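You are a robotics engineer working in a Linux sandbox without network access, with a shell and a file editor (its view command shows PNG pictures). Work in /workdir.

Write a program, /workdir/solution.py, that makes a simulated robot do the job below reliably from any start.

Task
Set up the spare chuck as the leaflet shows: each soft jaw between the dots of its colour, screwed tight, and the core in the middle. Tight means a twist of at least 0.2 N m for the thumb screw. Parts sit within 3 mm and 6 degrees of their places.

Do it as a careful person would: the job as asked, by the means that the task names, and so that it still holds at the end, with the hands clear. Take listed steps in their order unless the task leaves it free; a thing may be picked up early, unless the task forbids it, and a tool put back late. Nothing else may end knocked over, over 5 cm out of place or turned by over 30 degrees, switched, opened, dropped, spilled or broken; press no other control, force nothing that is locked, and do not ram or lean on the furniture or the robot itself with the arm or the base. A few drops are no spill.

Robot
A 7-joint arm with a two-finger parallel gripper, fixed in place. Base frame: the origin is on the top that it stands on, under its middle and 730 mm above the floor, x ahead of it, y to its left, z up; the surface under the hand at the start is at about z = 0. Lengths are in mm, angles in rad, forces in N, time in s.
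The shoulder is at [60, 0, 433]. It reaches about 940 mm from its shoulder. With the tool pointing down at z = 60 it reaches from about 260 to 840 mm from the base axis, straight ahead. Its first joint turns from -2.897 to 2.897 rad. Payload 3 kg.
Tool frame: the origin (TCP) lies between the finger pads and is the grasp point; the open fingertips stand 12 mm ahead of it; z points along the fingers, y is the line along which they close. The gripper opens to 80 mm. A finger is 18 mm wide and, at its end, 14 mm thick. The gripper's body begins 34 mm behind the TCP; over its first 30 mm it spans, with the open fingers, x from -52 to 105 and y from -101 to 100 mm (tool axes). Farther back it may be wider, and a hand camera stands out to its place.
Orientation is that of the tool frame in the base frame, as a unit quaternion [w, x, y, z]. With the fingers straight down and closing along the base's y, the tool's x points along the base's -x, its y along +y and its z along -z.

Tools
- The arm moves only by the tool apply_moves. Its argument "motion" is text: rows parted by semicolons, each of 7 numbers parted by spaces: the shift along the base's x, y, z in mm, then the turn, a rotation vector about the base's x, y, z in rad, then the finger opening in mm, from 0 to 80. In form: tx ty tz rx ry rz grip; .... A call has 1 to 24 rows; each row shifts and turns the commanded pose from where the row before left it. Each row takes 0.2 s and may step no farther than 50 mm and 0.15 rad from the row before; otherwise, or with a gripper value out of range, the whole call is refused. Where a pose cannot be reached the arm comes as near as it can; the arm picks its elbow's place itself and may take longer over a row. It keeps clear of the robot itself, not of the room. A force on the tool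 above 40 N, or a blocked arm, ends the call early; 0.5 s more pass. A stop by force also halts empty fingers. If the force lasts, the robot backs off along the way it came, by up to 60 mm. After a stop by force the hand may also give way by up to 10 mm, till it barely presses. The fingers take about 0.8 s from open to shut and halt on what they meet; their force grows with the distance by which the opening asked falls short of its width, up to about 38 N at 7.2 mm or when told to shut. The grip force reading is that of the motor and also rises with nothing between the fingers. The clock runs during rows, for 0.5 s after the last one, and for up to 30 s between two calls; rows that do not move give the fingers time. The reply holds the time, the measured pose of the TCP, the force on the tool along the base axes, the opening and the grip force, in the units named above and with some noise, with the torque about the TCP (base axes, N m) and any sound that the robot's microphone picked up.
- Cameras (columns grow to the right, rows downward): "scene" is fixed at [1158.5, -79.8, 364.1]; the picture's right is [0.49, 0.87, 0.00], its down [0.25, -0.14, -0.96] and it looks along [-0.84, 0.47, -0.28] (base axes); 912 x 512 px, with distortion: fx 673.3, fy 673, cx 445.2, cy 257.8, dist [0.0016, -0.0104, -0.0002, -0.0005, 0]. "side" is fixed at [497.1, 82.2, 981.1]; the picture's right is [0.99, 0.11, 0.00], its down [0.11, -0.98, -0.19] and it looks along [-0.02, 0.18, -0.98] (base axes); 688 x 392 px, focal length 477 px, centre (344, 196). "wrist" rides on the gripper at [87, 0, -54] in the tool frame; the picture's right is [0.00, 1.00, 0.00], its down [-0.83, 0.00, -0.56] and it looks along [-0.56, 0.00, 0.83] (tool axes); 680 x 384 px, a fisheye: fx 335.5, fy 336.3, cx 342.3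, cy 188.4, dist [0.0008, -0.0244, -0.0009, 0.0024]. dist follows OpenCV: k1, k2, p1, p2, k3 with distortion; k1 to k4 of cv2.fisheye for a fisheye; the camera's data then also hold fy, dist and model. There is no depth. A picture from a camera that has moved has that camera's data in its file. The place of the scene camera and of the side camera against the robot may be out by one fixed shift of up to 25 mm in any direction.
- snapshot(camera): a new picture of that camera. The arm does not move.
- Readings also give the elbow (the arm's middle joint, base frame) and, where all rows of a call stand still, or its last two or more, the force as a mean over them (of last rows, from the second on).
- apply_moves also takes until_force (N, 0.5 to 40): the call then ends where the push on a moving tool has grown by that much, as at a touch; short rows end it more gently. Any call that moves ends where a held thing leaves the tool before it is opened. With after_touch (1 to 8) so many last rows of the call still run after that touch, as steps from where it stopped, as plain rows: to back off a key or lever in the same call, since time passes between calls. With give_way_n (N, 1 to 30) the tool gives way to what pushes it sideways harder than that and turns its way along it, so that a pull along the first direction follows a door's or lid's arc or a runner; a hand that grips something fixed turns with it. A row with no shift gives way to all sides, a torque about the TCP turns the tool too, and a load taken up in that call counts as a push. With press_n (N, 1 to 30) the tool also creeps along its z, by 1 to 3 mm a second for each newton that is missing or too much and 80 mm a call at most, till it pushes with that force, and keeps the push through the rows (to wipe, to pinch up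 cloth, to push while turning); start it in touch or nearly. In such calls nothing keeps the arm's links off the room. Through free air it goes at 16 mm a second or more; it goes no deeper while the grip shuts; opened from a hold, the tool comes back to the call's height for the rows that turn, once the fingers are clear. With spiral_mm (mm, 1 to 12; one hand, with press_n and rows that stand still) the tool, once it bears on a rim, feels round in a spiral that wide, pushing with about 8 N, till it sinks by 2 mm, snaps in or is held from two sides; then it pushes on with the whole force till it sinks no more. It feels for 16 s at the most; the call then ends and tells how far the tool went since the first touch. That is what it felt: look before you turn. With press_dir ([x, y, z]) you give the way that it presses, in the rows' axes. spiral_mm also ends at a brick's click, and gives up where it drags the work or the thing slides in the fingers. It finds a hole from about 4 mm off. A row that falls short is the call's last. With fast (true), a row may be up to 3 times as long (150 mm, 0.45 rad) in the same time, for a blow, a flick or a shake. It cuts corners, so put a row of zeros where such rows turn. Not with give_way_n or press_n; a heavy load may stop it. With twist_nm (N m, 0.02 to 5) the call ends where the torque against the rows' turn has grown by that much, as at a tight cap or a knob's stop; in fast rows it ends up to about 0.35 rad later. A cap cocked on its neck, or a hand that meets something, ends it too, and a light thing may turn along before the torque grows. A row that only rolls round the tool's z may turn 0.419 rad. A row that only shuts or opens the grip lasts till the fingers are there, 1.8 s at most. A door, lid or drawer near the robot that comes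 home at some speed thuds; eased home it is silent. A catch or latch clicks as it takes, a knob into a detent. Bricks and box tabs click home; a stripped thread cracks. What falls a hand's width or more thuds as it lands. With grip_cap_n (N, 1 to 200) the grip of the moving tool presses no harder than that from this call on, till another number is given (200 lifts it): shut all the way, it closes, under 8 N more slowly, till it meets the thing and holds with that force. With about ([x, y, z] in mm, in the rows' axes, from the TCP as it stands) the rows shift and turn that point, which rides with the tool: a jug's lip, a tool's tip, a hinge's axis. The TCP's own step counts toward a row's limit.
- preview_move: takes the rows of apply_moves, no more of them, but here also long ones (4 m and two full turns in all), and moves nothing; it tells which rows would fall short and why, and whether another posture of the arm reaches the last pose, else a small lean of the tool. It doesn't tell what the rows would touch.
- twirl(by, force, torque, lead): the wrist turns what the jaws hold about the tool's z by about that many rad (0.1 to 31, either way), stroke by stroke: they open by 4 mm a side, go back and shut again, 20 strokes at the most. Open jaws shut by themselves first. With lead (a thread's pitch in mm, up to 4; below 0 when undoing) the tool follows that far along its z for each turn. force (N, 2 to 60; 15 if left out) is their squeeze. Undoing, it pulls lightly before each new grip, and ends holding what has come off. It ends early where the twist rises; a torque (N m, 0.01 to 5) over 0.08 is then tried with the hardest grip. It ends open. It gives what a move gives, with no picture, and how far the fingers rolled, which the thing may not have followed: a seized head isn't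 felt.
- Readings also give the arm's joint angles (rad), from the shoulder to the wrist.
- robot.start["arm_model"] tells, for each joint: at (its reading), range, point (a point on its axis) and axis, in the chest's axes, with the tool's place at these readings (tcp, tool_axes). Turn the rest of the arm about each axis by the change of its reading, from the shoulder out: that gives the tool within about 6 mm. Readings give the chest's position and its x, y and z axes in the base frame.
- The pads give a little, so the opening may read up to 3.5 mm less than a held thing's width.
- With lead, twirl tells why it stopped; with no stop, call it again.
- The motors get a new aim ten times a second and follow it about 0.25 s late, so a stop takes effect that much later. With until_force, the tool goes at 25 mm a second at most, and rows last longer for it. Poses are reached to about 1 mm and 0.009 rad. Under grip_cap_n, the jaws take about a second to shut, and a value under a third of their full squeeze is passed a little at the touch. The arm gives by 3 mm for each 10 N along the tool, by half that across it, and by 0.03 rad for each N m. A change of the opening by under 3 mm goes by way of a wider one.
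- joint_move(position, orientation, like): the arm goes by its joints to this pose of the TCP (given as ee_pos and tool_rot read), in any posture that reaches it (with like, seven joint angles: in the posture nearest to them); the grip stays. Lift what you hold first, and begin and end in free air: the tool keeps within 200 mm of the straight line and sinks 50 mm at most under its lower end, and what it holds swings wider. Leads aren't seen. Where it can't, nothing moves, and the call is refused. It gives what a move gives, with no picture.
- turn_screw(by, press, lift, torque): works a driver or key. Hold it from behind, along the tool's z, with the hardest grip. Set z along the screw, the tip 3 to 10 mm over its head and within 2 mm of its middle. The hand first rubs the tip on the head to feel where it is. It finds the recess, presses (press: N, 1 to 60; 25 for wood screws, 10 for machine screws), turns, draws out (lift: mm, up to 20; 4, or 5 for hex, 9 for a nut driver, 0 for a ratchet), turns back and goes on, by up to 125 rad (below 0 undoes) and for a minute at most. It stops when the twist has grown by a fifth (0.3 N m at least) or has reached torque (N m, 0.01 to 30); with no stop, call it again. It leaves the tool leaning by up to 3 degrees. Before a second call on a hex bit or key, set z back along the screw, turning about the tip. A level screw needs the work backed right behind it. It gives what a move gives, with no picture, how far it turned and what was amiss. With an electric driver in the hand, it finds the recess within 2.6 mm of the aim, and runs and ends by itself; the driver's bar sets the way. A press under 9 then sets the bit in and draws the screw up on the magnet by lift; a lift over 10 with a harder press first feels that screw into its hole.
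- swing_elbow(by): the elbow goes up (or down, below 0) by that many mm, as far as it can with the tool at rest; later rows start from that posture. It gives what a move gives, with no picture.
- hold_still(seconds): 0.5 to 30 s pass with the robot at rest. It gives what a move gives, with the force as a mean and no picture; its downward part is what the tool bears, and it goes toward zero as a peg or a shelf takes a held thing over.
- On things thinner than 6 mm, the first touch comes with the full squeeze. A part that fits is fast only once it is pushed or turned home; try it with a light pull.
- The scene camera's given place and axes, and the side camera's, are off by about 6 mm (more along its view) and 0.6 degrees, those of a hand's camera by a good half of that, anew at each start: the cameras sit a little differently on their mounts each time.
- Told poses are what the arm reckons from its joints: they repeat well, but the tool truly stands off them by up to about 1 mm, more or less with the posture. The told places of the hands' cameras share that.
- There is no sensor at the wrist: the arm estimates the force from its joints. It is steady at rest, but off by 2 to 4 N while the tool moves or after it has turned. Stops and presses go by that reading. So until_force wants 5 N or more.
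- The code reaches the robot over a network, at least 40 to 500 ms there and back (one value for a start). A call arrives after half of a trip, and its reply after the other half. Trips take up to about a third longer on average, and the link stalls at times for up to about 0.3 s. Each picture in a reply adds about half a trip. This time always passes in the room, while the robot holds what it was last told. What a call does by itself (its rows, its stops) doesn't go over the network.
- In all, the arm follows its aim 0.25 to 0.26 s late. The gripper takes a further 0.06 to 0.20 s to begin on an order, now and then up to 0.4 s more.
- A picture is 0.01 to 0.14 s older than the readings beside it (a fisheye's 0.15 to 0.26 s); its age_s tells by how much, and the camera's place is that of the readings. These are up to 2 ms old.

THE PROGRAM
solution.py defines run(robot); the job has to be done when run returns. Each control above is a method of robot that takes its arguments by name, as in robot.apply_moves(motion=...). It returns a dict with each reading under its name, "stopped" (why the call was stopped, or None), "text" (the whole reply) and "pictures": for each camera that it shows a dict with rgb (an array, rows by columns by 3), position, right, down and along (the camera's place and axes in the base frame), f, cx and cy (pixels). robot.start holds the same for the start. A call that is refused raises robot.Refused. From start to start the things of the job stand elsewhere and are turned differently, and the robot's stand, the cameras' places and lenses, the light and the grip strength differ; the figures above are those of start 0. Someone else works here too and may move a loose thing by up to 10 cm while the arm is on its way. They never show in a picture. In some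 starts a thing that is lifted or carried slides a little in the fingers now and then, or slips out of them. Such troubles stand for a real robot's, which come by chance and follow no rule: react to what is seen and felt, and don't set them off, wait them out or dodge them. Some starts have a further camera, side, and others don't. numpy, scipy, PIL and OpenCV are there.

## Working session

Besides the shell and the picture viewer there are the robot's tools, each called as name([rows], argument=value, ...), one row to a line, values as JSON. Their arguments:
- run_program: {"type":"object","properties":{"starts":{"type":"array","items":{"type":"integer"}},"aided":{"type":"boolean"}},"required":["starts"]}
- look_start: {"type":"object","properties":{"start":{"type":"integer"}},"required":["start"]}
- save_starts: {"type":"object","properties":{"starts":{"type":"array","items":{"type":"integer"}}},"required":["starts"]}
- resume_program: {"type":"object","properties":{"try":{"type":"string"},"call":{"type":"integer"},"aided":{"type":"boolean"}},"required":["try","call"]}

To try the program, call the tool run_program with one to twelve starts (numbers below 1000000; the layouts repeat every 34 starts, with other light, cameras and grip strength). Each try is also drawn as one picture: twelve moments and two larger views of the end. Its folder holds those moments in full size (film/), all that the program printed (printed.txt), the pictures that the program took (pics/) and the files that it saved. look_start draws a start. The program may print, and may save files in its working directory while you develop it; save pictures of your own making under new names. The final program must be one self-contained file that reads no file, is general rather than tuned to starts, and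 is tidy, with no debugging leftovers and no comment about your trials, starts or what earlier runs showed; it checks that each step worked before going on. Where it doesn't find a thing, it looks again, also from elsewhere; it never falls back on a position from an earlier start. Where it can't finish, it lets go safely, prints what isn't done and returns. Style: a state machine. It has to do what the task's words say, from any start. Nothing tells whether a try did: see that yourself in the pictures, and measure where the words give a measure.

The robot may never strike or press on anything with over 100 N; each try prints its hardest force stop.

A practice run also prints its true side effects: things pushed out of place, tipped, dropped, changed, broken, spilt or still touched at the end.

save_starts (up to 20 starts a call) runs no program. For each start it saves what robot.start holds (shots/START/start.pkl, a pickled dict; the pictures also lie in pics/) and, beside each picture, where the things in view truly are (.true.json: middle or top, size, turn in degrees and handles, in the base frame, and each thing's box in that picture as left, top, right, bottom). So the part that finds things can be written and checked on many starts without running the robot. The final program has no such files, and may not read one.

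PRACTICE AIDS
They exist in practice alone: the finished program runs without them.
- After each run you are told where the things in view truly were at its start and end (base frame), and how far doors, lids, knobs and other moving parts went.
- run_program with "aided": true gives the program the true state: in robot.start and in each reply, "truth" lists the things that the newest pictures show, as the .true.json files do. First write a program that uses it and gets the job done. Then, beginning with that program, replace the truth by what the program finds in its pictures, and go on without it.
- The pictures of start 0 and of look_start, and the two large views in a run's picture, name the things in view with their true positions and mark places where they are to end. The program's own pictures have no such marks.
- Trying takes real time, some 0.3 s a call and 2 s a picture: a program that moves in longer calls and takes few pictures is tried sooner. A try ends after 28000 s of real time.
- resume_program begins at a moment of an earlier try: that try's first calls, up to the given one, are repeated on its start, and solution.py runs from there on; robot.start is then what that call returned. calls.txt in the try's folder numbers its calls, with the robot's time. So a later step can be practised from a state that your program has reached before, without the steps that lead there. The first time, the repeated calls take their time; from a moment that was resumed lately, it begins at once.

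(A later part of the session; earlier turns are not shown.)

```bash
cd /workdir; cat src/c_arm.py src/d_scene.py
```

```text
# ---------------------------------------------------------------------------------------------
# The arm and its hand
# ---------------------------------------------------------------------------------------------

CAMERA_PLACE = np.array([86.6, 0.0, -53.2])
CAMERA_SLANT = np.radians(34.2)
PAD_CORNERS = np.array([[-9, 0, 12], [9, 0, 12], [9, 0, -8], [-9, 0, -8]], float)
LINK_RADIUS = 62
PALM = Box((-32, 32), (-102, 102), (-105, -34))
HAND_BODY = Shape(PALM, Box((-52, -32), (-17, 17), (-80, -37)), Box((32, 108), (-22, 22), (-82, -39)),
                  Barrel((-250, -105), 48))


@lru_cache(maxsize=None)
def fingers(opening):
    """The fingers in the tool frame, for an opening in whole mm."""
    sections = ((9, (0, 14.5), (-8, 12)), (10, (5, 23), (-18, -6)), (11, (10, 32), (-34, -16)))
    return Shape(*[Box((-x, x), side * (opening / 2 + np.array(y)), z) for side in (-1, 1) for x, y, z in sections])


def hand_points(opening, fine=False):
    front = HAND_BODY.surface(7)[HAND_BODY.surface(7)[:, 2] > -50] if fine else np.zeros((0, 3))
    return np.concatenate([fingers(round(opening)).surface(4 if fine else 9), HAND_BODY.surface(24), front])


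def hand_in_view(tool, opening):
    return [Body(fingers(round(opening)), tool), Body(Shape(PALM), tool)]


def tool_rotation(heading, pitch):
    """Fingers down and the camera facing along the heading; a pitch above 0 raises the camera."""
    return turn(Z, heading) @ np.diag([-1.0, 1.0, -1.0]) @ turn(Y, pitch)


def tilt_of(tool):
    return np.arccos(np.clip(-tool[..., 2, 2], -1, 1))


class Kinematics:
    """Forward and inverse kinematics for many postures at a time."""

    def __init__(self, start):
        model, chest = start["arm_model"], np.array(start["chest position"])
        self.zero = np.array(model["at"])
        self.low, self.high = np.array(model["range"]).T
        self.points, self.axes = chest + model["point"], unit(np.array(model["axis"]))
        self.tool = pose(chest + model["tcp"], Rotation.from_matrix(np.transpose(model["tool_axes"])).as_matrix())
        self.shoulder = self.points[0]

    def forward(self, angles):
        """The tool's poses, and a point and the direction of each joint's axis."""
        turns = turn(self.axes, angles - self.zero)
        steps = pose(self.points - (turns @ self.points[:, :, None])[..., 0], turns)
        chain = [steps[:, 0]]
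        for joint in range(1, 7):
            chain.append(chain[-1] @ steps[:, joint])
        chain = np.stack(chain, 1)
        points = (chain[..., :3, :3] @ self.points[:, :, None])[..., 0] + chain[..., :3, 3]
        return chain[:, -1] @ self.tool, points, (chain[..., :3, :3] @ self.axes[:, :, None])[..., 0]

    def seed(self, tools):
        wrist = tools[:, :3, 3] - 200 * tools[:, :3, 2] - self.shoulder
        azimuth, reach = np.arctan2(wrist[:, 1], wrist[:, 0]), np.hypot(wrist[:, 0], wrist[:, 1])
        roll = azimuth - np.arctan2(-tools[:, 0, 1], tools[:, 1, 1])
        middle = (self.low[6] + self.high[6]) / 2
        zero = np.zeros(len(tools))
        return np.c_[azimuth, np.interp(reach, (250, 750), (-0.1, 1.0)), zero,
                     np.interp(reach, (250, 750), (2.8, 1.2)), zero, zero + 0.8,
                     (roll - middle + np.pi) % (2 * np.pi) - np.pi + middle]

    def solve(self, tools, seeds=None):
        """Postures with the elbow up and the joints off their stops, and whether each reaches its pose."""
        angles = np.clip(self.seed(tools) if seeds is None else seeds, self.low, self.high)
        for remaining in range(30, -1, -1):
            reached, points, axes = self.forward(angles)
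            error = np.c_[(tools[:, :3, 3] - reached[:, :3, 3]) / 300, turn_between(reached, tools)]
            if not remaining:
                return angles, np.linalg.norm(error, axis=1) < 0.004
            columns = np.concatenate([np.cross(axes, reached[:, None, :3, 3] - points) / 300, axes], 2)
            jacobian = np.swapaxes(columns, 1, 2)
            wish = np.maximum(self.low + 0.3 - angles, 0) - np.maximum(angles - self.high + 0.3, 0)
            wish -= angles * (0, 0, 0.4, 0, 0.03, 0, 0)
            wish *= remaining > 4
            rest = error[..., None] - jacobian @ wish[..., None]
            step = wish + (columns @ np.linalg.solve(jacobian @ columns + 0.002 * np.eye(6), rest))[..., 0]
            step /= np.maximum(np.abs(step).max(1, keepdims=True) / 0.4, 1)
            angles = np.clip(angles + step, self.low, self.high)

    def slack(self, angles):
        """How far postures are from a joint's stop and from the fully stretched arm."""
        stops = np.minimum(angles - self.low, self.high - angles).min(-1)
        return np.minimum(stops, angles[..., 3] - 0.55)

    def links(self, angles):
        """Centres of balls of LINK_RADIUS that cover the forearm and the wrist."""
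        points = self.forward(angles)[1]
        share = np.linspace(0, 1, 5)[:, None]
        return points[:, None, 3] * (1 - share) + points[:, None, 5] * share


# ---------------------------------------------------------------------------------------------
# What is known of the bench
# ---------------------------------------------------------------------------------------------

FAR = 45.0              # clearances are not worked out beyond this
TALLEST_LOOSE = 62.0    # no loose part stands higher above the table


class Scene:
    def __init__(self):
        self.table, self.stand = Body(TABLE, pose()), Body(STAND, pose())
        self.board = self.chuck = None
        self.loose = []
        self.steps = leaflet_steps()

    @property
    def seats(self):
        return [seat for step in self.steps for seat in step]

    @property
    def leaflet(self):
        return Body(LEAFLET_AND_WALL, self.board.pose)

    def fitted(self, seat):
        return Part(seat.kind.shape, self.chuck.pose @ seat.place, seat.kind)

    def covers(self, seat):
        """Whether a later part hides the part in a seat."""
        return seat.kind in (STOP, TENON) and any(
            other.filled and other.place[2, 3] > seat.place[2, 3] and np.linalg.norm((other.place - seat.place)[:2, 3]) < 15
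            for other in self.seats)

    def obstacles(self, without=None):
        """Everything that stands above the table."""
        bodies = [self.stand] + self.loose
        if self.chuck:
            bodies += [self.board, self.chuck, self.leaflet]
            bodies += [self.fitted(seat) for seat in self.seats if seat.filled]
        return [body for body in bodies if body is not without]

    def ground_under(self, points):
        """Height of the table or of the board's sheet."""
        local = inward(self.board.pose, points) * (1, 1, 0) + Z
        return np.where(SHEET.distance(local) < 0, BOARD_TOP, 0.0)

    def bears(self, point, height, within):
        """Whether the table, the board or the chuck has an upper face at this height under or near a point."""
        points = np.r_[circle(within, point, 8)[0], [point]] * (1, 1, 0) + height * Z
        if height <= BOARD_TOP:
            return np.any((self.ground_under(points) == height) & (self.chuck.distance(points + 20 * Z) > 0))
        bodies = [self.chuck] + [self.fitted(seat) for seat in self.seats if seat.filled]
        under, over = (np.min([body.distance(points + rise * Z) for body in bodies], 0) for rise in (-1, 1))
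        return np.any((under < 0) & (over > 0))

    def clearance(self, points, without=None, padding=0.0):
        """For each set of points (the last axis but one), how near it comes to anything."""
        nearest = points[..., 2] - padding
        for body in self.obstacles(without):
            if isinstance(body, Part) or body is self.chuck:
                size = 100 if body is self.chuck else 35
                near = np.abs(points - body.position).max(-1) < size + FAR + np.max(padding)
                gap = np.full(near.shape, np.inf)
                gap[near] = body.distance(points[near])
            else:
                gap = body.distance(points)
            nearest = np.minimum(nearest, gap - padding)
        return np.minimum(nearest.min(-1), FAR)

    def in_sight(self, eye, points, without=None):
        return ~np.any([body.hides(eye, points) for body in self.obstacles(without)], axis=0)
```

```bash
cd /workdir; cat src/g_motion.py src/h_transfers.py
```

```text
# ---------------------------------------------------------------------------------------------
# Moving
# ---------------------------------------------------------------------------------------------

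class Setback(Exception):
    """A step did not go as planned; the job takes stock and tries again."""


class Arm:
    """The robot's controls and its last readings."""

    def __init__(self, robot):
        self.robot, self.kinematics = robot, Kinematics(robot.start)
        self.opening = 80.0     # the opening asked for; 0 while gripping
        self.note(robot.start)

    def note(self, reply):
        self.tool = pose(reply["ee_pos"], Rotation.from_quat(np.roll(reply["tool_rot"], -1)).as_matrix())
        self.angles, self.width = np.array(reply["joint angles"]), reply["width"]
        self.force, self.torque = np.array(reply["force"]), np.array(reply["torque"])
        self.stopped = reply["stopped"]
        return reply

    def call(self, control, **arguments):
        try:
            return self.note(getattr(self.robot, control)(**arguments))
        except self.robot.Refused as refusal:
            raise Setback(f"{control} was refused: {refusal}") from refusal

    @property
    def position(self):
        return self.tool[:3, 3]

    def rows(self, step, count, **options):
        row = " ".join(f"{value:.5f}" for value in (*step, self.opening))
        return self.call("apply_moves", motion=";".join([row] * count), **options)

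    def slide(self, goal, pace=40.0, **options):
        """Go straight to a pose near by, pace mm to a row."""
        step = np.r_[goal[:3, 3] - self.position, turn_between(self.tool, goal)]
        count = int(max(np.linalg.norm(step[:3]) / pace, np.linalg.norm(step[3:]) / 0.12)) + 1
        return self.rows(step / min(count, 24), min(count, 24), **options)

    def settle(self, goal):
        """Go to a pose near by and take out what the arm falls short by."""
        for _ in range(3):
            self.slide(goal, pace=20)
            if self.stopped or np.linalg.norm(goal[:3, 3] - self.position) < 0.6:
                return

    def set_opening(self, opening, **options):
        self.opening = float(np.clip(opening, 0, 80))
        return self.rows(np.zeros(6), 1, **options)

    def swing(self, angles, halvings=3):
        """Go to a posture by the joints. A leg that strays from the straight line, or is refused, is halved."""
        tools = self.kinematics.forward(np.linspace(self.angles, angles, 5))[0]
        places = tools[:, :3, 3]
        bulge = np.linalg.norm(places - np.linspace(places[0], places[-1], 5), axis=1).max()
        direct = bulge < 150 and min(places[0, 2], places[-1, 2]) - places[:, 2].min() < 35
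        if not (direct and self.jumps(tools[-1], angles)):
            if halvings and np.abs(angles - self.angles).max() > 0.2:
                for posture in ((self.angles + angles) / 2, angles):
                    self.swing(posture, halvings - 1)
            else:
                self.slide(tools[-1])
        if self.stopped:
            raise Setback(f"a move was stopped: {self.stopped}")

    def jumps(self, tool, angles):
        """Ask for one move by the joints; whether it was accepted."""
        orientation = np.roll(Rotation.from_matrix(tool[:3, :3]).as_quat(), 1)
        try:
            self.call("joint_move", position=tool[:3, 3].tolist(), orientation=orientation.tolist(), like=angles.tolist())
        except Setback:
            return False
        return True


class Planner:
    """Chooses postures and routes that keep clear of the scene."""

    def __init__(self, arm, scene):
        self.arm, self.scene, self.kinematics = arm, scene, arm.kinematics

    def clearance(self, tools, angles, points, without=None):
        """Room around the arm's links and around points that ride with the tool."""
        return np.minimum(self.scene.clearance(outward(tools, points), without),
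                          self.scene.clearance(self.kinematics.links(angles), without, LINK_RADIUS))

    def effort(self, start, goal):
        return np.abs(goal - start).max(-1)

    def route(self, goal, points):
        """Postures that lead to a goal, as low as the things on the bench allow."""
        ends = np.array([self.arm.angles, goal])
        tools = self.kinematics.forward(ends)[0]
        routes = [[]]
        for height in (125, 160, 210, 280, 380):
            rise = np.maximum(height - tools[:, 2, 3], 0)
            raised, reached = self.kinematics.solve(shifted(tools, np.outer(rise, Z)), ends)
            if reached.all():
                routes += [list(raised[rise > 0])]
        upright = np.array([[azimuth, -0.1, 0, 2.2, 0, 0.9, roll] for azimuth, roll in ends[:, [0, 6]]])
        routes += [route[:1] + list(upright) + route[1:] for route in routes if len(route) != 1]
        for route in routes:
            if self.is_clear([ends[0]] + route + [goal], points):
                return route + [goal]
        raise Setback("no clear route")

    def has_route(self, goal, points):
        try:
            return bool(self.route(goal, points))
        except Setback:
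            return False

    def is_clear(self, postures, points):
        """Whether a route has room; next to its ends it may have as little as they have."""
        angles = np.concatenate([np.linspace(start, end, int(self.effort(start, end) / 0.05) + 2)
                                 for start, end in zip(postures, postures[1:])])
        tools = self.kinematics.forward(angles)[0]
        rooms = self.clearance(tools, angles, points), outward(tools, points)[..., 2].min(1) - TALLEST_LOOSE
        way = np.r_[0, np.cumsum(np.linalg.norm(np.diff(tools[:, :3, 3], axis=0), axis=1))]
        return all(np.all(room >= np.minimum(np.minimum(room[0] + 0.15 * way, room[-1] + 0.15 * (way[-1] - way)), 22) - 2)
                   for room in rooms)

    def viewpoints(self, target, distance, points, slant=0.0, heading=None, avoid=(), without=None):
        """Postures from which the camera faces a target, the best first.

        Slant is the view's angle from straight down. Places near the eyes to avoid come last.
        """
        headings, slants = grid(np.arange(24) * np.pi / 12, np.radians([0, 12, 23, 34, 45, 56])).T
        rotations = tool_rotation(headings, CAMERA_SLANT - slants)
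        eyes = target - distance * rotations @ (-np.sin(CAMERA_SLANT), 0, np.cos(CAMERA_SLANT))
        tools = pose(eyes - rotations @ CAMERA_PLACE, rotations)
        angles, usable = self.kinematics.solve(tools)
        usable &= (self.kinematics.slack(angles) > 0.15) & self.scene.in_sight(target, eyes, without)
        cost = 0.3 * self.effort(self.arm.angles, angles) + 2 * np.abs(slants - slant)
        if heading is not None:
            cost += 1 - np.cos(headings - heading)
        for eye in avoid:
            cost += 4 * np.exp(-(np.linalg.norm(eyes - eye, axis=1) / (0.5 * distance)) ** 2)
        for index in np.flatnonzero(usable)[np.argsort(cost[usable])]:
            if self.clearance(tools[[index]], angles[[index]], points)[0] > 20:
                yield angles[index]


# ---------------------------------------------------------------------------------------------
# Planning how a part is taken and where it is put
# ---------------------------------------------------------------------------------------------

PITCHES = np.radians([0, 10, -10, 20, -20, 28, -28, 35, -35, 40, 45, 50, 55, 60])
TWISTS = (0, 0.35, -0.35, 0.62, -0.62)      # closing fingers turn a tenon block by this much
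STAND_OFF = 70.0        # the hand comes and leaves along its fingers over this distance
HOVER = 38.0            # a part waits this far above the rim of its seat
RELEASE = 9.0           # the fingers open by this much to let go
LEAST_ROOM = 1.8
LEAST_CONTACT = 20      # mm² between a pad and a part


@dataclass
class Style:
    """A way to take a part, in its own frame."""
    closing: np.ndarray
    hold: np.ndarray
    pitch: float
    higher: float           # the pads take it that much higher than they could
    price: float
    rise: float = None      # for a part bound for its seat: how far above it the part is let go
    tip: float = 0.0        # for a part that is set down: how far it is tipped over


@dataclass
class Grasp:
    tool: np.ndarray        # where the tool takes the part
    held: np.ndarray        # the part in the tool's frame
    width: float
    opening: float
    price: float
    slid: bool = False      # the part has moved between the pads since


@dataclass
class Goal:
    pose: np.ndarray        # of the part, as it is let go
    drop: float             # how far it comes straight down to get there
    seat: Seat = None       # none if the part is only set down
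    rise: float = 0.0       # how far it has yet to sink into its seat
    price: float = 0.0
    place: np.ndarray = None    # where it comes to rest in its seat, in the chuck's frame


@dataclass
class Transfer:
    part: Part
    grasp: Grasp
    lift: float             # straight up, before the hand draws back
    approach: np.ndarray    # the posture in front of the part
    price: float
    goal: Goal = None
    hover: np.ndarray = None    # the posture above the goal


def tilt_price(tilt):
    return 0.6 * np.abs(tilt) + 1.2 * tilt ** 2


def drawn_back(tool, distance):
    return shifted(tool, -distance * tool[:3, 2])


def grasps_of(part, style, ground_under):
    """The grasps of one style all round a part, in groups that hold it alike."""
    kind, closing = part.kind, style.closing
    floor, hold = part.skin()[:, 2].min(), style.hold - closing * (closing @ style.hold)
    span = np.arange(0, 30, 0.25)
    width = 2 * span[kind.shape.distance(hold + span[:, None] * closing) <= 0].max()
    pad = grid(np.arange(-7.5, 8), [width / 2 - 0.15], np.arange(-6, 10))
    by_its_end = style.rise is not None and abs(part.pose[2, 2]) < 0.5      # a twist would squeeze it out
    for twist in TWISTS if kind is TENON and not by_its_end else [0]:
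        opening, grasps = width * (1 + 0.7 * abs(twist)) + 11, []
        for symmetry in kind.symmetries:
            frame = pose(part.position, turn(Z, twist) @ part.pose[:3, :3] @ symmetry)
            across, axis = frame[:3, :3] @ closing, frame[:3, 2]
            down = unit(across * across[2] - Z)
            rotation = np.c_[np.cross(across, down), across, down] @ turn(Y, style.pitch)
            tool = pose(outward(frame, hold[None])[0], rotation)
            if abs(across[2]) > 0.2 or kind is TENON and axis[2] < -0.5:
                continue
            if style.rise is not None:
                if rotation[:, 2] @ axis > -0.4:
                    continue
                lowest = inward(frame, outward(tool, PAD_CORNERS))[:, 2].min()
                tool = shifted(tool, axis * max(kind.finger_floor - style.rise - lowest, 0))
            tool = shifted(tool, style.higher * Z)
            for points, room in ((fingers(round(opening)).surface(9), 2.5), (HAND_BODY.surface(24), 4)):
                points = outward(tool, points)
                tool = shifted(tool, Z * max((np.maximum(ground_under(points), floor) + room - points[:, 2]).max(), 0))
            contact = np.sum(kind.shape.distance(inward(frame, outward(tool, pad))) < 0)
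            contact *= 2.5 if kind.is_round and closing[2] == 0 else 1
            if contact > LEAST_CONTACT:
                price = 2 * ramp(contact, 85, LEAST_CONTACT) + 3 * abs(twist)
                grasps.append(Grasp(tool, np.linalg.inv(tool) @ frame, width, opening, price))
        if grasps:
            yield grasps


class TransferPlanner(Planner):
    def __init__(self, arm, scene):
        super().__init__(arm, scene)
        self.mishaps = []       # poses of the tool in transfers that failed; the like of them cost more

    def shun(self, transfer):
        self.mishaps += [transfer.grasp.tool, transfer.goal.pose @ np.linalg.inv(transfer.grasp.held)]

    def cheapest(self, paths, prices, opening, part, load=None):
        """The price and index of the best path of the tool, and the posture at its second pose; or None.

        A path begins where the part is taken or let go. A load rides along its last two poses.
        """
        paths, body = np.array(paths), HAND_BODY.surface(24)
        angles, usable = self.kinematics.solve(paths[:, 0])
        slack = self.kinematics.slack(angles)
        indices = np.flatnonzero(usable & (slack > 0.1))
        ends, angles = paths[indices, 0], angles[indices]
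        rooms = self.clearance(ends, angles, body), self.scene.clearance(outward(ends, fingers(round(opening)).surface(9)))
        prices = (np.array(prices)[indices] + 4 * np.maximum(0.45 - slack[indices], 0) + tilt_price(tilt_of(ends))
                  + 0.1 * self.effort(self.arm.angles, angles) + ramp(rooms[0], 12, 0) + ramp(rooms[1], 5, 0))
        for mishap in self.mishaps if len(ends) else []:
            gaps = np.c_[(ends - mishap)[:, :3, 3] / 40, turn_between(mishap, ends) / 0.3]
            prices += 0.7 * np.exp(-(gaps ** 2).sum(1))
        for best in np.argsort(prices):
            if min(rooms[0][best], rooms[1][best]) > LEAST_ROOM:
                path = paths[indices[best]]
                postures, reached = self.kinematics.solve(path, np.tile(angles[best], (len(path), 1)))
                if (reached.all() and self.kinematics.slack(postures).min() > 0.1
                        and self.room_along(path, postures, opening, part, load) > LEAST_ROOM):
                    return prices[best], indices[best], postures[1]
        return None

    def room_along(self, path, postures, opening, part, load=None):
        room = self.clearance(path, postures, hand_points(opening, fine=True)).min()
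        return room if load is None else min(room, self.scene.clearance(outward(path[-2:], load), part).min())

    def lift_for(self, part):
        """Far enough to draw a part out of a hole that it stands in."""
        foot = part.position * (1, 1, 0) + Z * (part.skin()[:, 2].min() + 6)
        return 42.0 if self.scene.clearance(foot[None], part) < 1 else 4.0

    def pick_path(self, tool, lift):
        lifted = shifted(tool, lift * Z)
        return ([tool] + [drawn_back(tool, distance) for distance in (STAND_OFF, 40, 20, 10)]
                + [lifted, drawn_back(lifted, 20), drawn_back(lifted, 50)])

    def aimed(self, transfer, goals):
        """A transfer with the best of some goals, or None."""
        tools = [goal.pose @ np.linalg.inv(transfer.grasp.held) for goal in goals]
        paths = [[tool] + [shifted(tool, share * goal.drop * Z) for share in (1, 0.5, 0.2)]
                 + [drawn_back(tool, distance) for distance in (15, 40, STAND_OFF)] for tool, goal in zip(tools, goals)]
        put = self.cheapest(paths, [goal.price for goal in goals], transfer.grasp.width + RELEASE, transfer.part)
        return put and replace(transfer, goal=goals[put[1]], hover=put[2], price=transfer.price + put[0])

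    def best_of(self, part, styles, goals_for):
        """The cheapest transfer of a part in one of some styles, or None."""
        best, lift = None, self.lift_for(part)
        for style in sorted(styles, key=lambda style: style.price + tilt_price(style.pitch)):
            if best and style.price + tilt_price(style.pitch) > best.price - 1:
                break
            for grasps in grasps_of(part, style, self.scene.ground_under):
                pick = self.cheapest([self.pick_path(grasp.tool, lift) for grasp in grasps],
                                     [grasp.price for grasp in grasps], grasps[0].opening, part,
                                     outward(grasps[0].held, part.shape.surface(6)))
                if pick:
                    grasp = grasps[pick[1]]
                    transfer = self.aimed(Transfer(part, grasp, lift, pick[2], style.price + pick[0]),
                                          goals_for(style, grasp))
                    best = min(filter(None, (best, transfer)), key=lambda transfer: transfer.price, default=None)
                    break
        return best

    def seat_goals(self, seats, rise):
        """Goals that let a part go that far above one of some seats."""
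        kind = seats[0].kind
        places = [(seat, seat.place @ pose(kind.thread * Z, symmetry))
                  for seat in seats for symmetry in kind.symmetries if symmetry[2, 2] > 0]
        return [Goal(shifted(self.scene.chuck.pose @ place, rise * Z), HOVER + kind.entry - rise, seat, rise,
                     rise / kind.entry, place) for seat, place in places]

    def goals_like(self, goal, kind):
        """Goals that serve as well as a given one."""
        if goal.seat is None:
            return [replace(goal, pose=pose(goal.pose[:3, 3], yaw @ goal.pose[:3, :3])) for yaw in ROUND]
        return [other for share in (0, 0.25, 0.5) for other in self.seat_goals([goal.seat], share * kind.entry)]

    def to_seat(self, part, seats):
        """A transfer of a part into one of some seats, or None."""
        kind = part.kind
        styles = [Style(closing, np.array(hold), pitch, higher, 0.4 * rank + index // 2 + 0.5 * share + higher / 8,
                        rise=share * kind.entry)
                  for (rank, hold), (index, closing), (share, higher), pitch
                  in product(enumerate(kind.holds), enumerate(kind.closings),
                             ((0, 0), (0.25, 0), (0.5, 0), (0.25, 4), (0.5, 7)), PITCHES)]
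        return self.best_of(part, styles, lambda style, grasp: self.seat_goals(seats, style.rise))

    def free_spots(self, part):
        """Places on the board with much room round them, in easy reach."""
        spots = outward(self.scene.board.pose, grid(np.arange(-350, 351, 25), np.arange(-80, 131, 25), [BOARD_TOP]))
        others = [body for body in self.scene.obstacles(part) if body is not self.scene.board]
        room = np.min([solid.distance(inward(self.scene.board.pose, spots)) for solid in BOARD.solids[1:]]
                      + [body.distance(spots + 20 * Z) for body in others], axis=0)
        reach = np.linalg.norm((spots - self.kinematics.shoulder)[:, :2], axis=1)
        merit = np.minimum(room, 110) - 0.3 * np.maximum(np.abs(reach - 480) - 60, 0)
        chosen = []
        for spot in spots[np.argsort(-merit)]:
            if len(chosen) < 3 and all(np.linalg.norm(spot - other) > 90 for other in chosen):
                chosen.append(spot)
        return chosen

    def set_down_goals(self, kind, rotation, spots):
        """Goals that stand a part on free spots, its top towards the robot if it lies."""
        goals = []
        for (rank, spot), yaw in product(enumerate(spots), ROUND):
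            turned = yaw @ rotation
            height = 0.5 - (kind.shape.surface(3) @ turned[2]).min()
            away = turned[:2, 2] @ unit((spot - self.kinematics.shoulder)[:2])
            goals.append(Goal(pose(spot + height * Z, turned), 60.0, price=0.5 * rank + 1 + away))
        return goals

    def to_board(self, part):
        """A transfer to a free spot, or None. A part that stands on its head is laid over there."""
        kind, spots = part.kind, self.free_spots(part)

        def goals_for(style, grasp):
            return self.set_down_goals(kind, grasp.tool[:3, :3] @ turn(Y, -style.tip) @ grasp.held[:3, :3], spots)

        inverted = kind is not TENON and part.pose[2, 2] < -0.5
        holds, tips = ([kind.tail], np.radians([88, 76, 66])) if inverted else (kind.holds, [0])
        styles = [Style(closing, np.array(hold), pitch, higher, 0.4 * rank + 0.3 * index + order + higher / 8, tip=tip)
                  for (rank, hold), (index, closing), (order, tip), higher, pitch
                  in product(enumerate(holds), enumerate(kind.closings + (Z,)), enumerate(tips), (0, 4, 7), PITCHES)]
        return self.best_of(part, styles, goals_for)

    def put_back(self, transfer):
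        """The transfer of a part in the hand to a free spot, lying as it was taken; or None."""
        rotation = (transfer.grasp.tool @ transfer.grasp.held)[:3, :3]
        return self.aimed(transfer, self.set_down_goals(transfer.part.kind, rotation, self.free_spots(transfer.part)))
```

```bash
cd /workdir; sed -n 1,270p src/j_job.py
```

```text
# ---------------------------------------------------------------------------------------------
# The job
# ---------------------------------------------------------------------------------------------

SEARCH_AZIMUTHS = (0.3, -0.7, 1.2, -1.6, 2.1)
# Views of the chuck that calibrate the camera: turn from the chuck's azimuth, slant, distance, aim to the side.
CALIBRATION_VIEWS = ((0, 0.2, 280, 0), (-1.4, 0.6, 170, 70), (0, 0.6, 150, 0), (1.4, 0, 170, -90), (2.6, 0.4, 200, 90))
SURVEY_TARGETS = grid((-330, -110, 110, 330), (-90, 110), [20])
SEARCH_CELLS = grid(np.arange(-540, 541, 40), np.arange(-320, 321, 40), [22])
# Where a part is tried in turn, along and across the camera's view from where its seat is seen.
TRIES = ((0, 0), (1.6, 0), (-1.6, 0), (0, 1.4), (0, -1.4), (3.2, 0), (-3.2, 0))
THREAD_PITCH, TIGHTENING_TORQUE = 1.25, 0.32
MOST_SETBACKS, MOST_SEARCH_VIEWS, MOST_PICKS = 30, 30, 40


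class State(Enum):
    FIND_CHUCK = auto()
    SURVEY = auto()
    CHOOSE = auto()
    SEARCH = auto()
    APPROACH = auto()
    PICK = auto()
    INSERT = auto()
    SET_DOWN = auto()
    CHECK_SEAT = auto()
    TIGHTEN = auto()
    RECOVER = auto()
    TAKE_STOCK = auto()
    FINAL_CHECK = auto()
    PARK = auto()
    DONE = auto()


class Job:
    """The state machine: each state is the method of the same name and returns the next state."""

    def __init__(self, robot):
        self.arm, self.scene, self.calibration = Arm(robot), Scene(), Calibration()
        self.planner = TransferPlanner(self.arm, self.scene)
        self.transfer = None
        self.held = None            # the part in the hand, in the tool's frame
        self.trail = []             # where a missing part was last
        self.fresh = []             # parts seen from close by since the last pick
        self.tight = []             # seats whose screws are tight
        self.setbacks = self.picks = 0

    def run(self):
        state = State.FIND_CHUCK
        while state is not State.DONE:
            try:
                state = getattr(self, state.name.lower())()
            except Setback as setback:
                print(f"{state.name.lower()}: {setback}")
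                self.setbacks += 1
                state = (State.DONE if state is State.PARK
                         else State.RECOVER if self.setbacks < MOST_SETBACKS else State.PARK)
        undone = [seat.name + (" (not tight)" if seat.filled else "") for seat in self.scene.seats if not self.is_done(seat)]
        print("Not done: " + ", ".join(undone) if undone else "The chuck is set up.")

    # ----- What the states share -----

    def is_done(self, seat):
        return seat.filled and (seat.kind is not SCREW or seat in self.tight)

    def open_seats(self, kind):
        return [seat for seat in self.scene.seats if seat.kind is kind and not seat.filled]

    def current_step(self):
        return next((step for step in self.scene.steps if not all(map(self.is_done, step))), [])

    def riders(self):
        """Points that ride with the tool."""
        points = hand_points(self.arm.width)
        return points if self.held is None else np.r_[points, self.held.skin(8)]

    def travel(self, goal):
        for posture in self.planner.route(goal, self.riders()):
            self.arm.swing(posture)

    def snap(self):
        self.arm.call("hold_still", seconds=0.5)
        data = self.arm.robot.snapshot(camera="wrist")["pictures"]["wrist"]
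        return Picture(data, self.calibration, hand_in_view(self.arm.tool, self.arm.width))

    def look(self, target, distance, **wishes):
        """A list with one picture of a target, or an empty one if the camera can't get to see it."""
        for posture in islice(self.planner.viewpoints(target, distance, self.riders(), **wishes), 4):
            if self.planner.has_route(posture, self.riders()):
                self.travel(posture)
                return [self.snap()]
        return []

    def look_round(self, target, distance, count, avoid=()):
        """Pictures of a target from different sides, away from the places to avoid."""
        pictures = []
        for _ in range(count):
            pictures += self.look(target, distance, slant=0.45, avoid=[*avoid, *(picture.eye for picture in pictures)])
        return pictures

    def views(self, pictures, body):
        """Pictures as views of a body, with all else that may hide it."""
        others = [other for other in self.scene.obstacles(body) if not isinstance(other, Part)
                  or np.linalg.norm(other.position - body.position) > 9]
        if self.held is not None:
            others.append(replace(self.held, pose=self.arm.tool @ self.held.pose))
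        return [View(picture, others, None if body is self.scene.chuck else body.position) for picture in pictures]

    def see_chuck(self, pictures):
        """Correct the chuck's pose from pictures of it, if they show enough of it."""
        views = self.views(pictures, self.scene.chuck)
        if sum(len(view.outline(self.scene.chuck).points) for view in views) < 100:
            return
        chuck = fit_edges(self.scene.chuck, views, on_the_level(2, 0.02), (6, 3, 2))
        share = share_met(chuck, views)
        if share < 0.3:
            raise Setback("the chuck is not seen where it was")
        if share > 0.5:
            self.scene.chuck = chuck

    def see_seated(self, seat, pictures, raised=0.0):
        """The part in a seat as the pictures show it, or None if they don't show it there."""
        expected = self.scene.fitted(seat)
        expected.pose = shifted(expected.pose, raised * Z)
        views = self.views(pictures, expected)
        part = fit_edges(expected, views, np.diag([1, 1, 0.7, 0.01, 0.01, 0.03]))
        sighting = appraise(part, views)
        in_place = (np.linalg.norm(part.position - expected.position) < 2.7
                    and np.linalg.norm(turn_between(expected.pose, part.pose)) < 0.1)
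        return sighting if in_place and sighting.quality > (0.55 if seat.kind is TENON else 0.45) else None

    def screw_height(self, seat, pictures):
        """How far a screw stands above its tight position, or None if it is not in its hole."""
        sightings = [self.see_seated(seat, pictures, raised) for raised in np.linspace(0, SCREW.thread + 2, 5)]
        best = max(filter(None, sightings), key=lambda sighting: sighting.support, default=None)
        return best and best.part.position[2] - self.scene.fitted(seat).position[2]

    def is_filled(self, seat, pictures):
        return (self.screw_height if seat.kind is SCREW else self.see_seated)(seat, pictures) is not None

    def examine(self, seat):
        """Look at a seat from outside the chuck, then from the sides, till its part is seen in it; whether it is."""
        place = self.scene.fitted(seat)
        heading = np.arctan2(place.pose[1, 0], place.pose[0, 0]) + np.pi
        top = place.position * (1, 1, 0) + Z * (place.skin()[:, 2].max() + 8)
        seat.filled = True      # the hand keeps clear of what may be there
        for side in (0, 1.6, -1.6):
            pictures = self.look(top, 150, slant=0.6, heading=heading + side)
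            self.see_chuck(pictures)
            if pictures and self.is_filled(seat, pictures):
                return True
        seat.filled, self.trail = False, [place.position] + self.trail
        return False

    def review(self, count):
        """Look round the chuck, and closer at each seat of the steps so far that is not as it is thought to be."""
        scene = self.scene
        pictures = self.look_round(scene.chuck.position + 120 * Z, 150, count)
        if not pictures:
            raise Setback("the camera cannot be brought to the chuck")
        self.see_chuck(pictures)
        for seat in scene.seats:
            due = seat.filled or seat in self.current_step()
            if due and not scene.covers(seat) and self.is_filled(seat, pictures) != seat.filled:
                self.examine(seat)
        self.tight = [seat for seat in self.tight if seat.filled]

    def note(self, sightings):
        """Enter sightings among the loose parts, in place of what they overlap."""
        for sighting in sightings:
            part = sighting.part
            self.scene.loose = [other for other in self.scene.loose if other.distance(part.position) > 5] + [part]

    def wanted_kinds(self):
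        return [kind for kind in KINDS if self.open_seats(kind)]

    def inspect(self, point, avoid):
        """Look closely round a point and enter the parts there; they are returned."""
        pictures = self.look_round(point, 190, 2, avoid)
        sightings = find_parts(pictures, self.wanted_kinds(), self.scene, ALL_FLOORS, near=(point, 130), least=0.54)
        self.note(sightings)
        self.fresh += [sighting.part for sighting in sightings]
        avoid += [picture.eye for picture in pictures]
        return [sighting.part for sighting in sightings]

    def check_grip(self):
        if not -4 < self.arm.width - self.transfer.grasp.width < 2:
            raise Setback(f"the fingers are {self.arm.width:.0f} mm apart, not on the {self.transfer.part.kind.name}")

    def see_in_hand(self, picture):
        """Correct the pose of the part in the hand. If it has slid, its way to the goal is planned anew."""
        self.check_grip()
        tool, grasp = self.arm.tool, self.transfer.grasp
        part = find_in_hand(replace(self.held, pose=tool @ self.held.pose), picture, tool)
        held = np.linalg.inv(tool) @ part.pose
        self.held = replace(part, pose=held)
        if np.linalg.norm(np.r_[held[:3, 3] - grasp.held[:3, 3], 45 * turn_between(grasp.held, held)]) > 4:
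            print(f"the {part.kind.name} has slid in the fingers")
            grasp.tool, grasp.held, grasp.slid = grasp.tool @ grasp.held @ np.linalg.inv(held), held, True
            transfer = self.planner.aimed(self.transfer, self.planner.goals_like(self.transfer.goal, part.kind))
            if transfer is None:
                raise Setback(f"the {part.kind.name} cannot be put in its place as it is held")
            self.transfer = transfer
            self.travel(transfer.hover)

    def sinks_in(self, home):
        """Lower the part in the hand till it bears, feeling for its seat if need be; whether it is in.

        A part that has slid may hang higher or lower than it looks. A screw is not rubbed round the rim,
        as it would tilt in the fingers.
        """
        arm, kind, rise, slid = self.arm, self.held.kind, self.transfer.goal.rise, self.transfer.grasp.slid
        arm.slide(shifted(home, ((rise or -2) - 5 * slid) * Z), pace=2.5, until_force=6)
        if kind is not SCREW and (slid or arm.position[2] - home[2, 3] > rise + 2):
            arm.rows(np.zeros(6), 5, press_n=8, press_dir=[0, 0, -1], spiral_mm=3.5)
            if "sank" not in (arm.stopped or ""):
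                return False
        return -4 - 4 * slid < arm.position[2] - home[2, 3] < min(rise + 3.5 + 2 * slid, kind.entry - 3)

    def offset_of_mouth(self, seat, picture):
        """How far the hole that a screw must enter lies beside its thread; the jaw has some play."""
        if seat.kind is SCREW:
            jaw = self.scene.steps[2][self.scene.steps[3].index(seat)]
            sighting = self.see_seated(jaw, [picture])
            if sighting:
                return (outward(sighting.part.pose, JAW_HOLE) - outward(self.scene.fitted(jaw).pose, JAW_HOLE))[0] * (1, 1, 0)
        return np.zeros(3)

    def resists_turning(self):
        """Grip the screw between the fingers and turn it a little; whether it took the tightening torque."""
        self.arm.set_opening(0)
        self.arm.rows(np.r_[0, 0, 0, -0.04 * Z], 14, twist_nm=TIGHTENING_TORQUE + 0.03)
        return "torque grew" in (self.arm.stopped or "")

    def twirls_home(self):
        """Give the screw between the fingers some turns; whether it took the tightening torque."""
        self.arm.call("twirl", by=18, force=15, torque=TIGHTENING_TORQUE, lead=THREAD_PITCH)
        return "torque asked" in (self.arm.stopped or "")

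    def let_go(self):
        """Open the fingers a little and draw them back."""
        self.arm.set_opening(self.transfer.grasp.width + RELEASE)
        self.held = None
        self.arm.slide(drawn_back(self.arm.tool, 20), pace=8)
        self.arm.slide(drawn_back(self.arm.tool, 45))

    def withdraw(self):
        """Open the fingers, draw them back from what is near, and raise the hand."""
        arm = self.arm
        arm.set_opening(max(arm.width + RELEASE, 30))
        if self.scene.clearance(outward(arm.tool, self.riders())) < 25:
            arm.slide(drawn_back(arm.tool, 60), pace=10, until_force=15)
        arm.slide(shifted(arm.tool, max(230 - arm.position[2], 0) * Z))

    # ----- The states -----

    def find_chuck(self):
        for azimuth in SEARCH_AZIMUTHS:
            heading = turn(Z, azimuth)
            tool = pose(heading @ (370, 0, 450) + (60, 0, 0), tool_rotation(azimuth, 0.3))
            self.travel(self.arm.kinematics.solve(tool[None])[0][0])
            frame, score = find_dots(self.snap(), heading @ (450, 0, 0), 600)
            if score > 4:
                break
        else:
            raise Setback("the chuck is not in sight")
        self.scene.chuck, self.scene.board = Body(CHUCK, frame), Body(BOARD, frame)
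        azimuth, pictures, chucks = np.arctan2(frame[1, 3], frame[0, 3]), [], []
        for swing, slant, distance, side in CALIBRATION_VIEWS:
            target = self.scene.chuck.position + turn(Z, azimuth + swing) @ (0, side, 63)
            for picture in self.look(target, distance, slant=slant, heading=azimuth + swing):
```

```bash
cd /workdir; sed -n 270,510p src/j_job.py
```

```text
            for picture in self.look(target, distance, slant=slant, heading=azimuth + swing):
                frame, score = find_dots(picture, self.scene.chuck.position, 130)
                if score > 3.5:
                    self.scene.chuck, self.scene.board = Body(CHUCK, frame), Body(BOARD, frame)
                    pictures.append(picture)
                    chucks.append(self.scene.chuck)
        if len(pictures) < 3:
            raise Setback("too few pictures show the chuck")
        chuck = calibrate(pictures, chucks, self.calibration)
        if share_met(chuck, [View(picture) for picture in pictures]) < 0.55:
            raise Setback("the pictures of the chuck disagree")
        self.scene.chuck, self.scene.board = chuck, Body(BOARD, chuck.pose)
        self.calibration.done = True
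        return State.SURVEY

    def survey(self):
        targets, pictures = list(outward(self.scene.board.pose, SURVEY_TARGETS)), []
        while targets:
            nearest = np.argmin(np.linalg.norm(np.array(targets) - self.arm.position, axis=1))
            pictures += self.look(targets.pop(nearest), 290)
        self.scene.loose = []
        sightings = find_parts(pictures, self.wanted_kinds(), self.scene, least=0.52)
        for kind in KINDS:
            alike = sorted((sighting for sighting in sightings if sighting.part.kind is kind),
                           key=lambda sighting: -sighting.quality)
            self.note(alike[:len(self.open_seats(kind))])
        return State.CHOOSE

    def choose(self):
        """Plan the next transfer of the step in hand; parts that lie go first, as few seats suit them."""
        step = self.current_step()
        self.scene.loose = [part for part in self.scene.loose if self.open_seats(part.kind)]
        if not step:
            return State.FINAL_CHECK
        if any(seat.filled and not self.is_done(seat) for seat in step):
            return State.TIGHTEN
        if self.picks >= MOST_PICKS:
            return State.PARK
        parts = [part for part in self.scene.loose if any(seat.kind is part.kind and not seat.filled for seat in step)]
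        parts.sort(key=lambda part: (part not in self.fresh, abs(part.pose[2, 2]) > 0.9))
        for part in parts:
            self.transfer = self.planner.to_seat(part, self.open_seats(part.kind)) or self.planner.to_board(part)
            if self.transfer and self.planner.has_route(self.transfer.approach, self.riders()):
                return State.APPROACH
        for part in parts:
            print(f"choose: no way to take the {part.kind.name} as it was seen")
            self.trail = [part.position]
            self.scene.loose.remove(part)
        self.setbacks += 3 * bool(parts)
        return State.SEARCH if self.setbacks < MOST_SETBACKS else State.PARK

    def search(self):
        """Look for a part of the step in hand: where one was last, then wherever has been seen least."""
        scene, kinds = self.scene, [seat.kind for seat in self.current_step() if not seat.filled]
        cells = outward(scene.board.pose, SEARCH_CELLS)
        cells[:, 2] += 70 * (scene.chuck.distance(cells) < 5)
        cells = cells[scene.clearance(cells[:, None]) > 4]
        seen = 0.006 * np.maximum(SHEET.distance(inward(scene.board.pose, cells * (1, 1, 0))), 0)
        if self.trail:
            seen += np.min([np.linalg.norm((cells - point)[:, :2], axis=1) for point in self.trail], 0) / 400
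        eyes, close_eyes, inspected, self.trail = [], [], [], []
        for _ in range(MOST_SEARCH_VIEWS):
            cell = seen.argmin()
            seen += 0.5 * (np.linalg.norm(cells - cells[cell], axis=1) < 50)
            for picture in self.look(cells[cell], 240, avoid=eyes):
                eyes.append(picture.eye)
                shown = View(picture, scene.obstacles()).shows(cells)
                seen += shown * ramp(np.linalg.norm(cells - picture.eye, axis=1), 340, 240)
                clues = find_parts([picture], self.wanted_kinds(), scene, ALL_FLOORS, least=0.45, known=scene.loose)
                for clue in sorted(clues, key=lambda clue: -clue.quality):
                    point = clue.part.position
                    if clue.part.kind in kinds and sum(np.linalg.norm(point - other) < 25 for other in inspected) < 2:
                        inspected.append(point)
                        if any(part.kind in kinds for part in self.inspect(point, close_eyes)):
                            return State.CHOOSE
        if not eyes:
            raise Setback("the camera cannot be brought over the bench")
        print(f"search: no {kinds[0].name} is to be found")
        return State.PARK

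    def approach(self):
        """Go in front of the part and take a last look at it and at what is round it."""
        transfer, arm = self.transfer, self.arm
        arm.set_opening(transfer.grasp.opening)
        self.travel(transfer.approach)
        picture, part = self.snap(), transfer.part
        views = self.views([picture], part)
        hidden = len(views[0].outline(part).points) < 0.6 * len(View(picture).outline(part).points)
        if not (hidden and part in self.fresh):
            seen = fit_edges(part, views, on_the_level(3, 0.1), (8, 4, 2.5, 2))
            if hidden or appraise(seen, views).quality < 0.55:
                print(f"approach: the {part.kind.name} is not seen where it was")
                self.scene.loose.remove(part)
                self.trail, self.setbacks = [part.position], self.setbacks + 1
                return State.SEARCH if self.setbacks < MOST_SETBACKS else State.PARK
            transfer.grasp.tool = seen.pose @ np.linalg.inv(part.pose) @ transfer.grasp.tool
            part.pose = seen.pose
        kinds = [kind for kind in self.wanted_kinds() if kind is not TENON]     # one picture is too little for those
        self.note(find_parts([picture], kinds, self.scene, near=(part.position, 130), least=0.62, known=self.scene.loose))
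        path = np.array(self.planner.pick_path(transfer.grasp.tool, transfer.lift))
        postures = arm.kinematics.solve(path, np.tile(arm.angles, (len(path), 1)))[0]
        if self.planner.room_along(path, postures, transfer.grasp.opening, part) < 0.5:
            self.fresh.append(part)
            self.setbacks += 1
            return State.CHOOSE
        return State.PICK

    def pick(self):
        transfer, arm = self.transfer, self.arm
        tool = transfer.grasp.tool
        self.picks, self.fresh, self.trail = self.picks + 1, [], [transfer.part.position]
        self.scene.loose.remove(transfer.part)
        arm.settle(drawn_back(tool, 32))
        arm.slide(tool, pace=5, until_force=8)
        if arm.stopped and np.linalg.norm(arm.position - tool[:3, 3]) > 2.5:
            raise Setback(f"the hand met something on its way to the {transfer.part.kind.name}")
        held = transfer.grasp.held.copy()
        held[[0, 2], 3] = inward(arm.tool, transfer.part.position)[[0, 2]]
        arm.set_opening(0)
        self.check_grip()
        self.held = replace(transfer.part, pose=held)
        for goal in (shifted(tool, transfer.lift * Z), drawn_back(shifted(tool, transfer.lift * Z), 50)):
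            arm.slide(goal, pace=12)
            if arm.stopped:
                raise Setback(f"lifting was stopped: {arm.stopped}")
        self.check_grip()
        return State.INSERT if transfer.goal.seat else State.SET_DOWN

    def insert(self):
        """Bring the part over its seat, look at both, and lower it in."""
        arm, kind, seat = self.arm, self.held.kind, self.transfer.goal.seat
        self.travel(self.transfer.hover)
        for along, across in TRIES if kind is SCREW else TRIES[:3]:
            picture, hover = self.snap(), arm.tool
            self.see_chuck([picture])
            offset = self.offset_of_mouth(seat, picture) + along * np.cross(Z, hover[:3, 1]) + across * hover[:3, 1]
            self.see_in_hand(picture)
            home = self.scene.chuck.pose @ self.transfer.goal.place @ np.linalg.inv(self.held.pose)
            arm.slide(shifted(home, offset + (kind.entry + 10) * Z), pace=5, until_force=10)
            arm.settle(shifted(home, offset + (kind.entry + 5) * Z))
            inside = self.sinks_in(home)
            self.check_grip()
            if inside:
                self.let_go()
                return State.CHECK_SEAT
            print(f"insert: the {seat.name} does not go in")
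            arm.slide(shifted(arm.tool, (home[2, 3] + kind.entry + 6 - arm.position[2]) * Z), pace=8)
            arm.slide(shifted(home, (kind.entry + HOVER) * Z), pace=12)
        raise Setback(f"the {seat.name} did not go in")

    def set_down(self):
        self.travel(self.transfer.hover)
        self.see_in_hand(self.snap())
        goal = self.transfer.goal.pose
        tool = goal @ np.linalg.inv(self.held.pose)
        self.arm.slide(shifted(tool, 15 * Z), pace=12)
        self.arm.slide(shifted(tool, -2 * Z), pace=3, until_force=5)
        self.let_go()
        self.trail = [goal[:3, 3]]
        return State.SEARCH

    def check_seat(self):
        seat, self.trail = self.transfer.goal.seat, []
        if not self.examine(seat):
            raise Setback(f"the {seat.name} is not seen in its place")
        print(f"{seat.name}: in place")
        self.planner.mishaps = []
        return State.CHOOSE

    def tighten(self):
        arm = self.arm
        seat = next(seat for seat in self.current_step() if seat.filled and not self.is_done(seat))
        arm.set_opening(38)
        head = self.scene.fitted(seat).position + (24 + SCREW.thread) * Z
        tools = pose(head, tool_rotation(np.arange(24) * np.pi / 12, 0))
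        choice = self.planner.cheapest([[tool, drawn_back(tool, 60)] for tool in tools], np.zeros(24), 38, None)
        if choice is None:
            raise Setback(f"the {seat.name} is out of reach")
        self.travel(choice[2])
        above, felt = drawn_back(tools[choice[1]], 60), False
        for _ in range(7):
            pictures = [self.snap()]
            self.see_chuck(pictures)
            height = self.screw_height(seat, pictures)
            if height is None:
                raise Setback(f"the {seat.name} is not seen in its hole")
            if felt and height < 2:
                print(f"{seat.name}: tight")
                self.tight.append(seat)
                return State.CHOOSE
            tool = pose(self.scene.fitted(seat).position + (24 + max(height, 2.5)) * Z, above[:3, :3])
            arm.settle(shifted(tool, 20 * Z))
            arm.slide(tool, pace=5, until_force=8)
            if arm.stopped:
                raise Setback(f"the hand met something on its way to the {seat.name}")
            felt = height < 1.5 and self.resists_turning() or self.twirls_home()
            arm.set_opening(38)
            arm.slide(shifted(arm.tool, 20 * Z), pace=10)
            arm.slide(shifted(arm.tool, (above[2, 3] - arm.position[2]) * Z))
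            arm.swing(choice[2])
        raise Setback(f"the {seat.name} does not get tight")

    def recover(self):
        """Get the hand free, and put down what it still holds."""
        arm = self.arm
        if self.transfer:
            self.planner.shun(self.transfer)
        if self.held is not None and -4 < arm.width - self.transfer.grasp.width < 2:
            arm.slide(shifted(arm.tool, 30 * Z), pace=8, until_force=15)
            transfer = self.planner.put_back(self.transfer)
            if transfer:
                self.transfer = transfer
                return State.SET_DOWN
        if self.held is not None:
            self.trail, self.held = list(np.linspace(self.trail[0], arm.position, 5)), None
        self.withdraw()
        return State.TAKE_STOCK if self.calibration.done else State.FIND_CHUCK

    def take_stock(self):
        """Find the chuck anew and see which seats are filled."""
        for picture in self.look(self.scene.chuck.position + 80 * Z, 280):
            frame, score = find_dots(picture, self.scene.chuck.position, 150)
            if score > 3.5:
                self.scene.chuck = Body(CHUCK, frame)
        self.review(2)
        return State.SEARCH if self.trail and not all(seat.filled for seat in self.current_step()) else State.CHOOSE

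    def final_check(self):
        self.review(3)
        return State.CHOOSE if self.current_step() else State.PARK

    def park(self):
        self.withdraw()
        return State.DONE


def run(robot):
    Job(robot).run()
```

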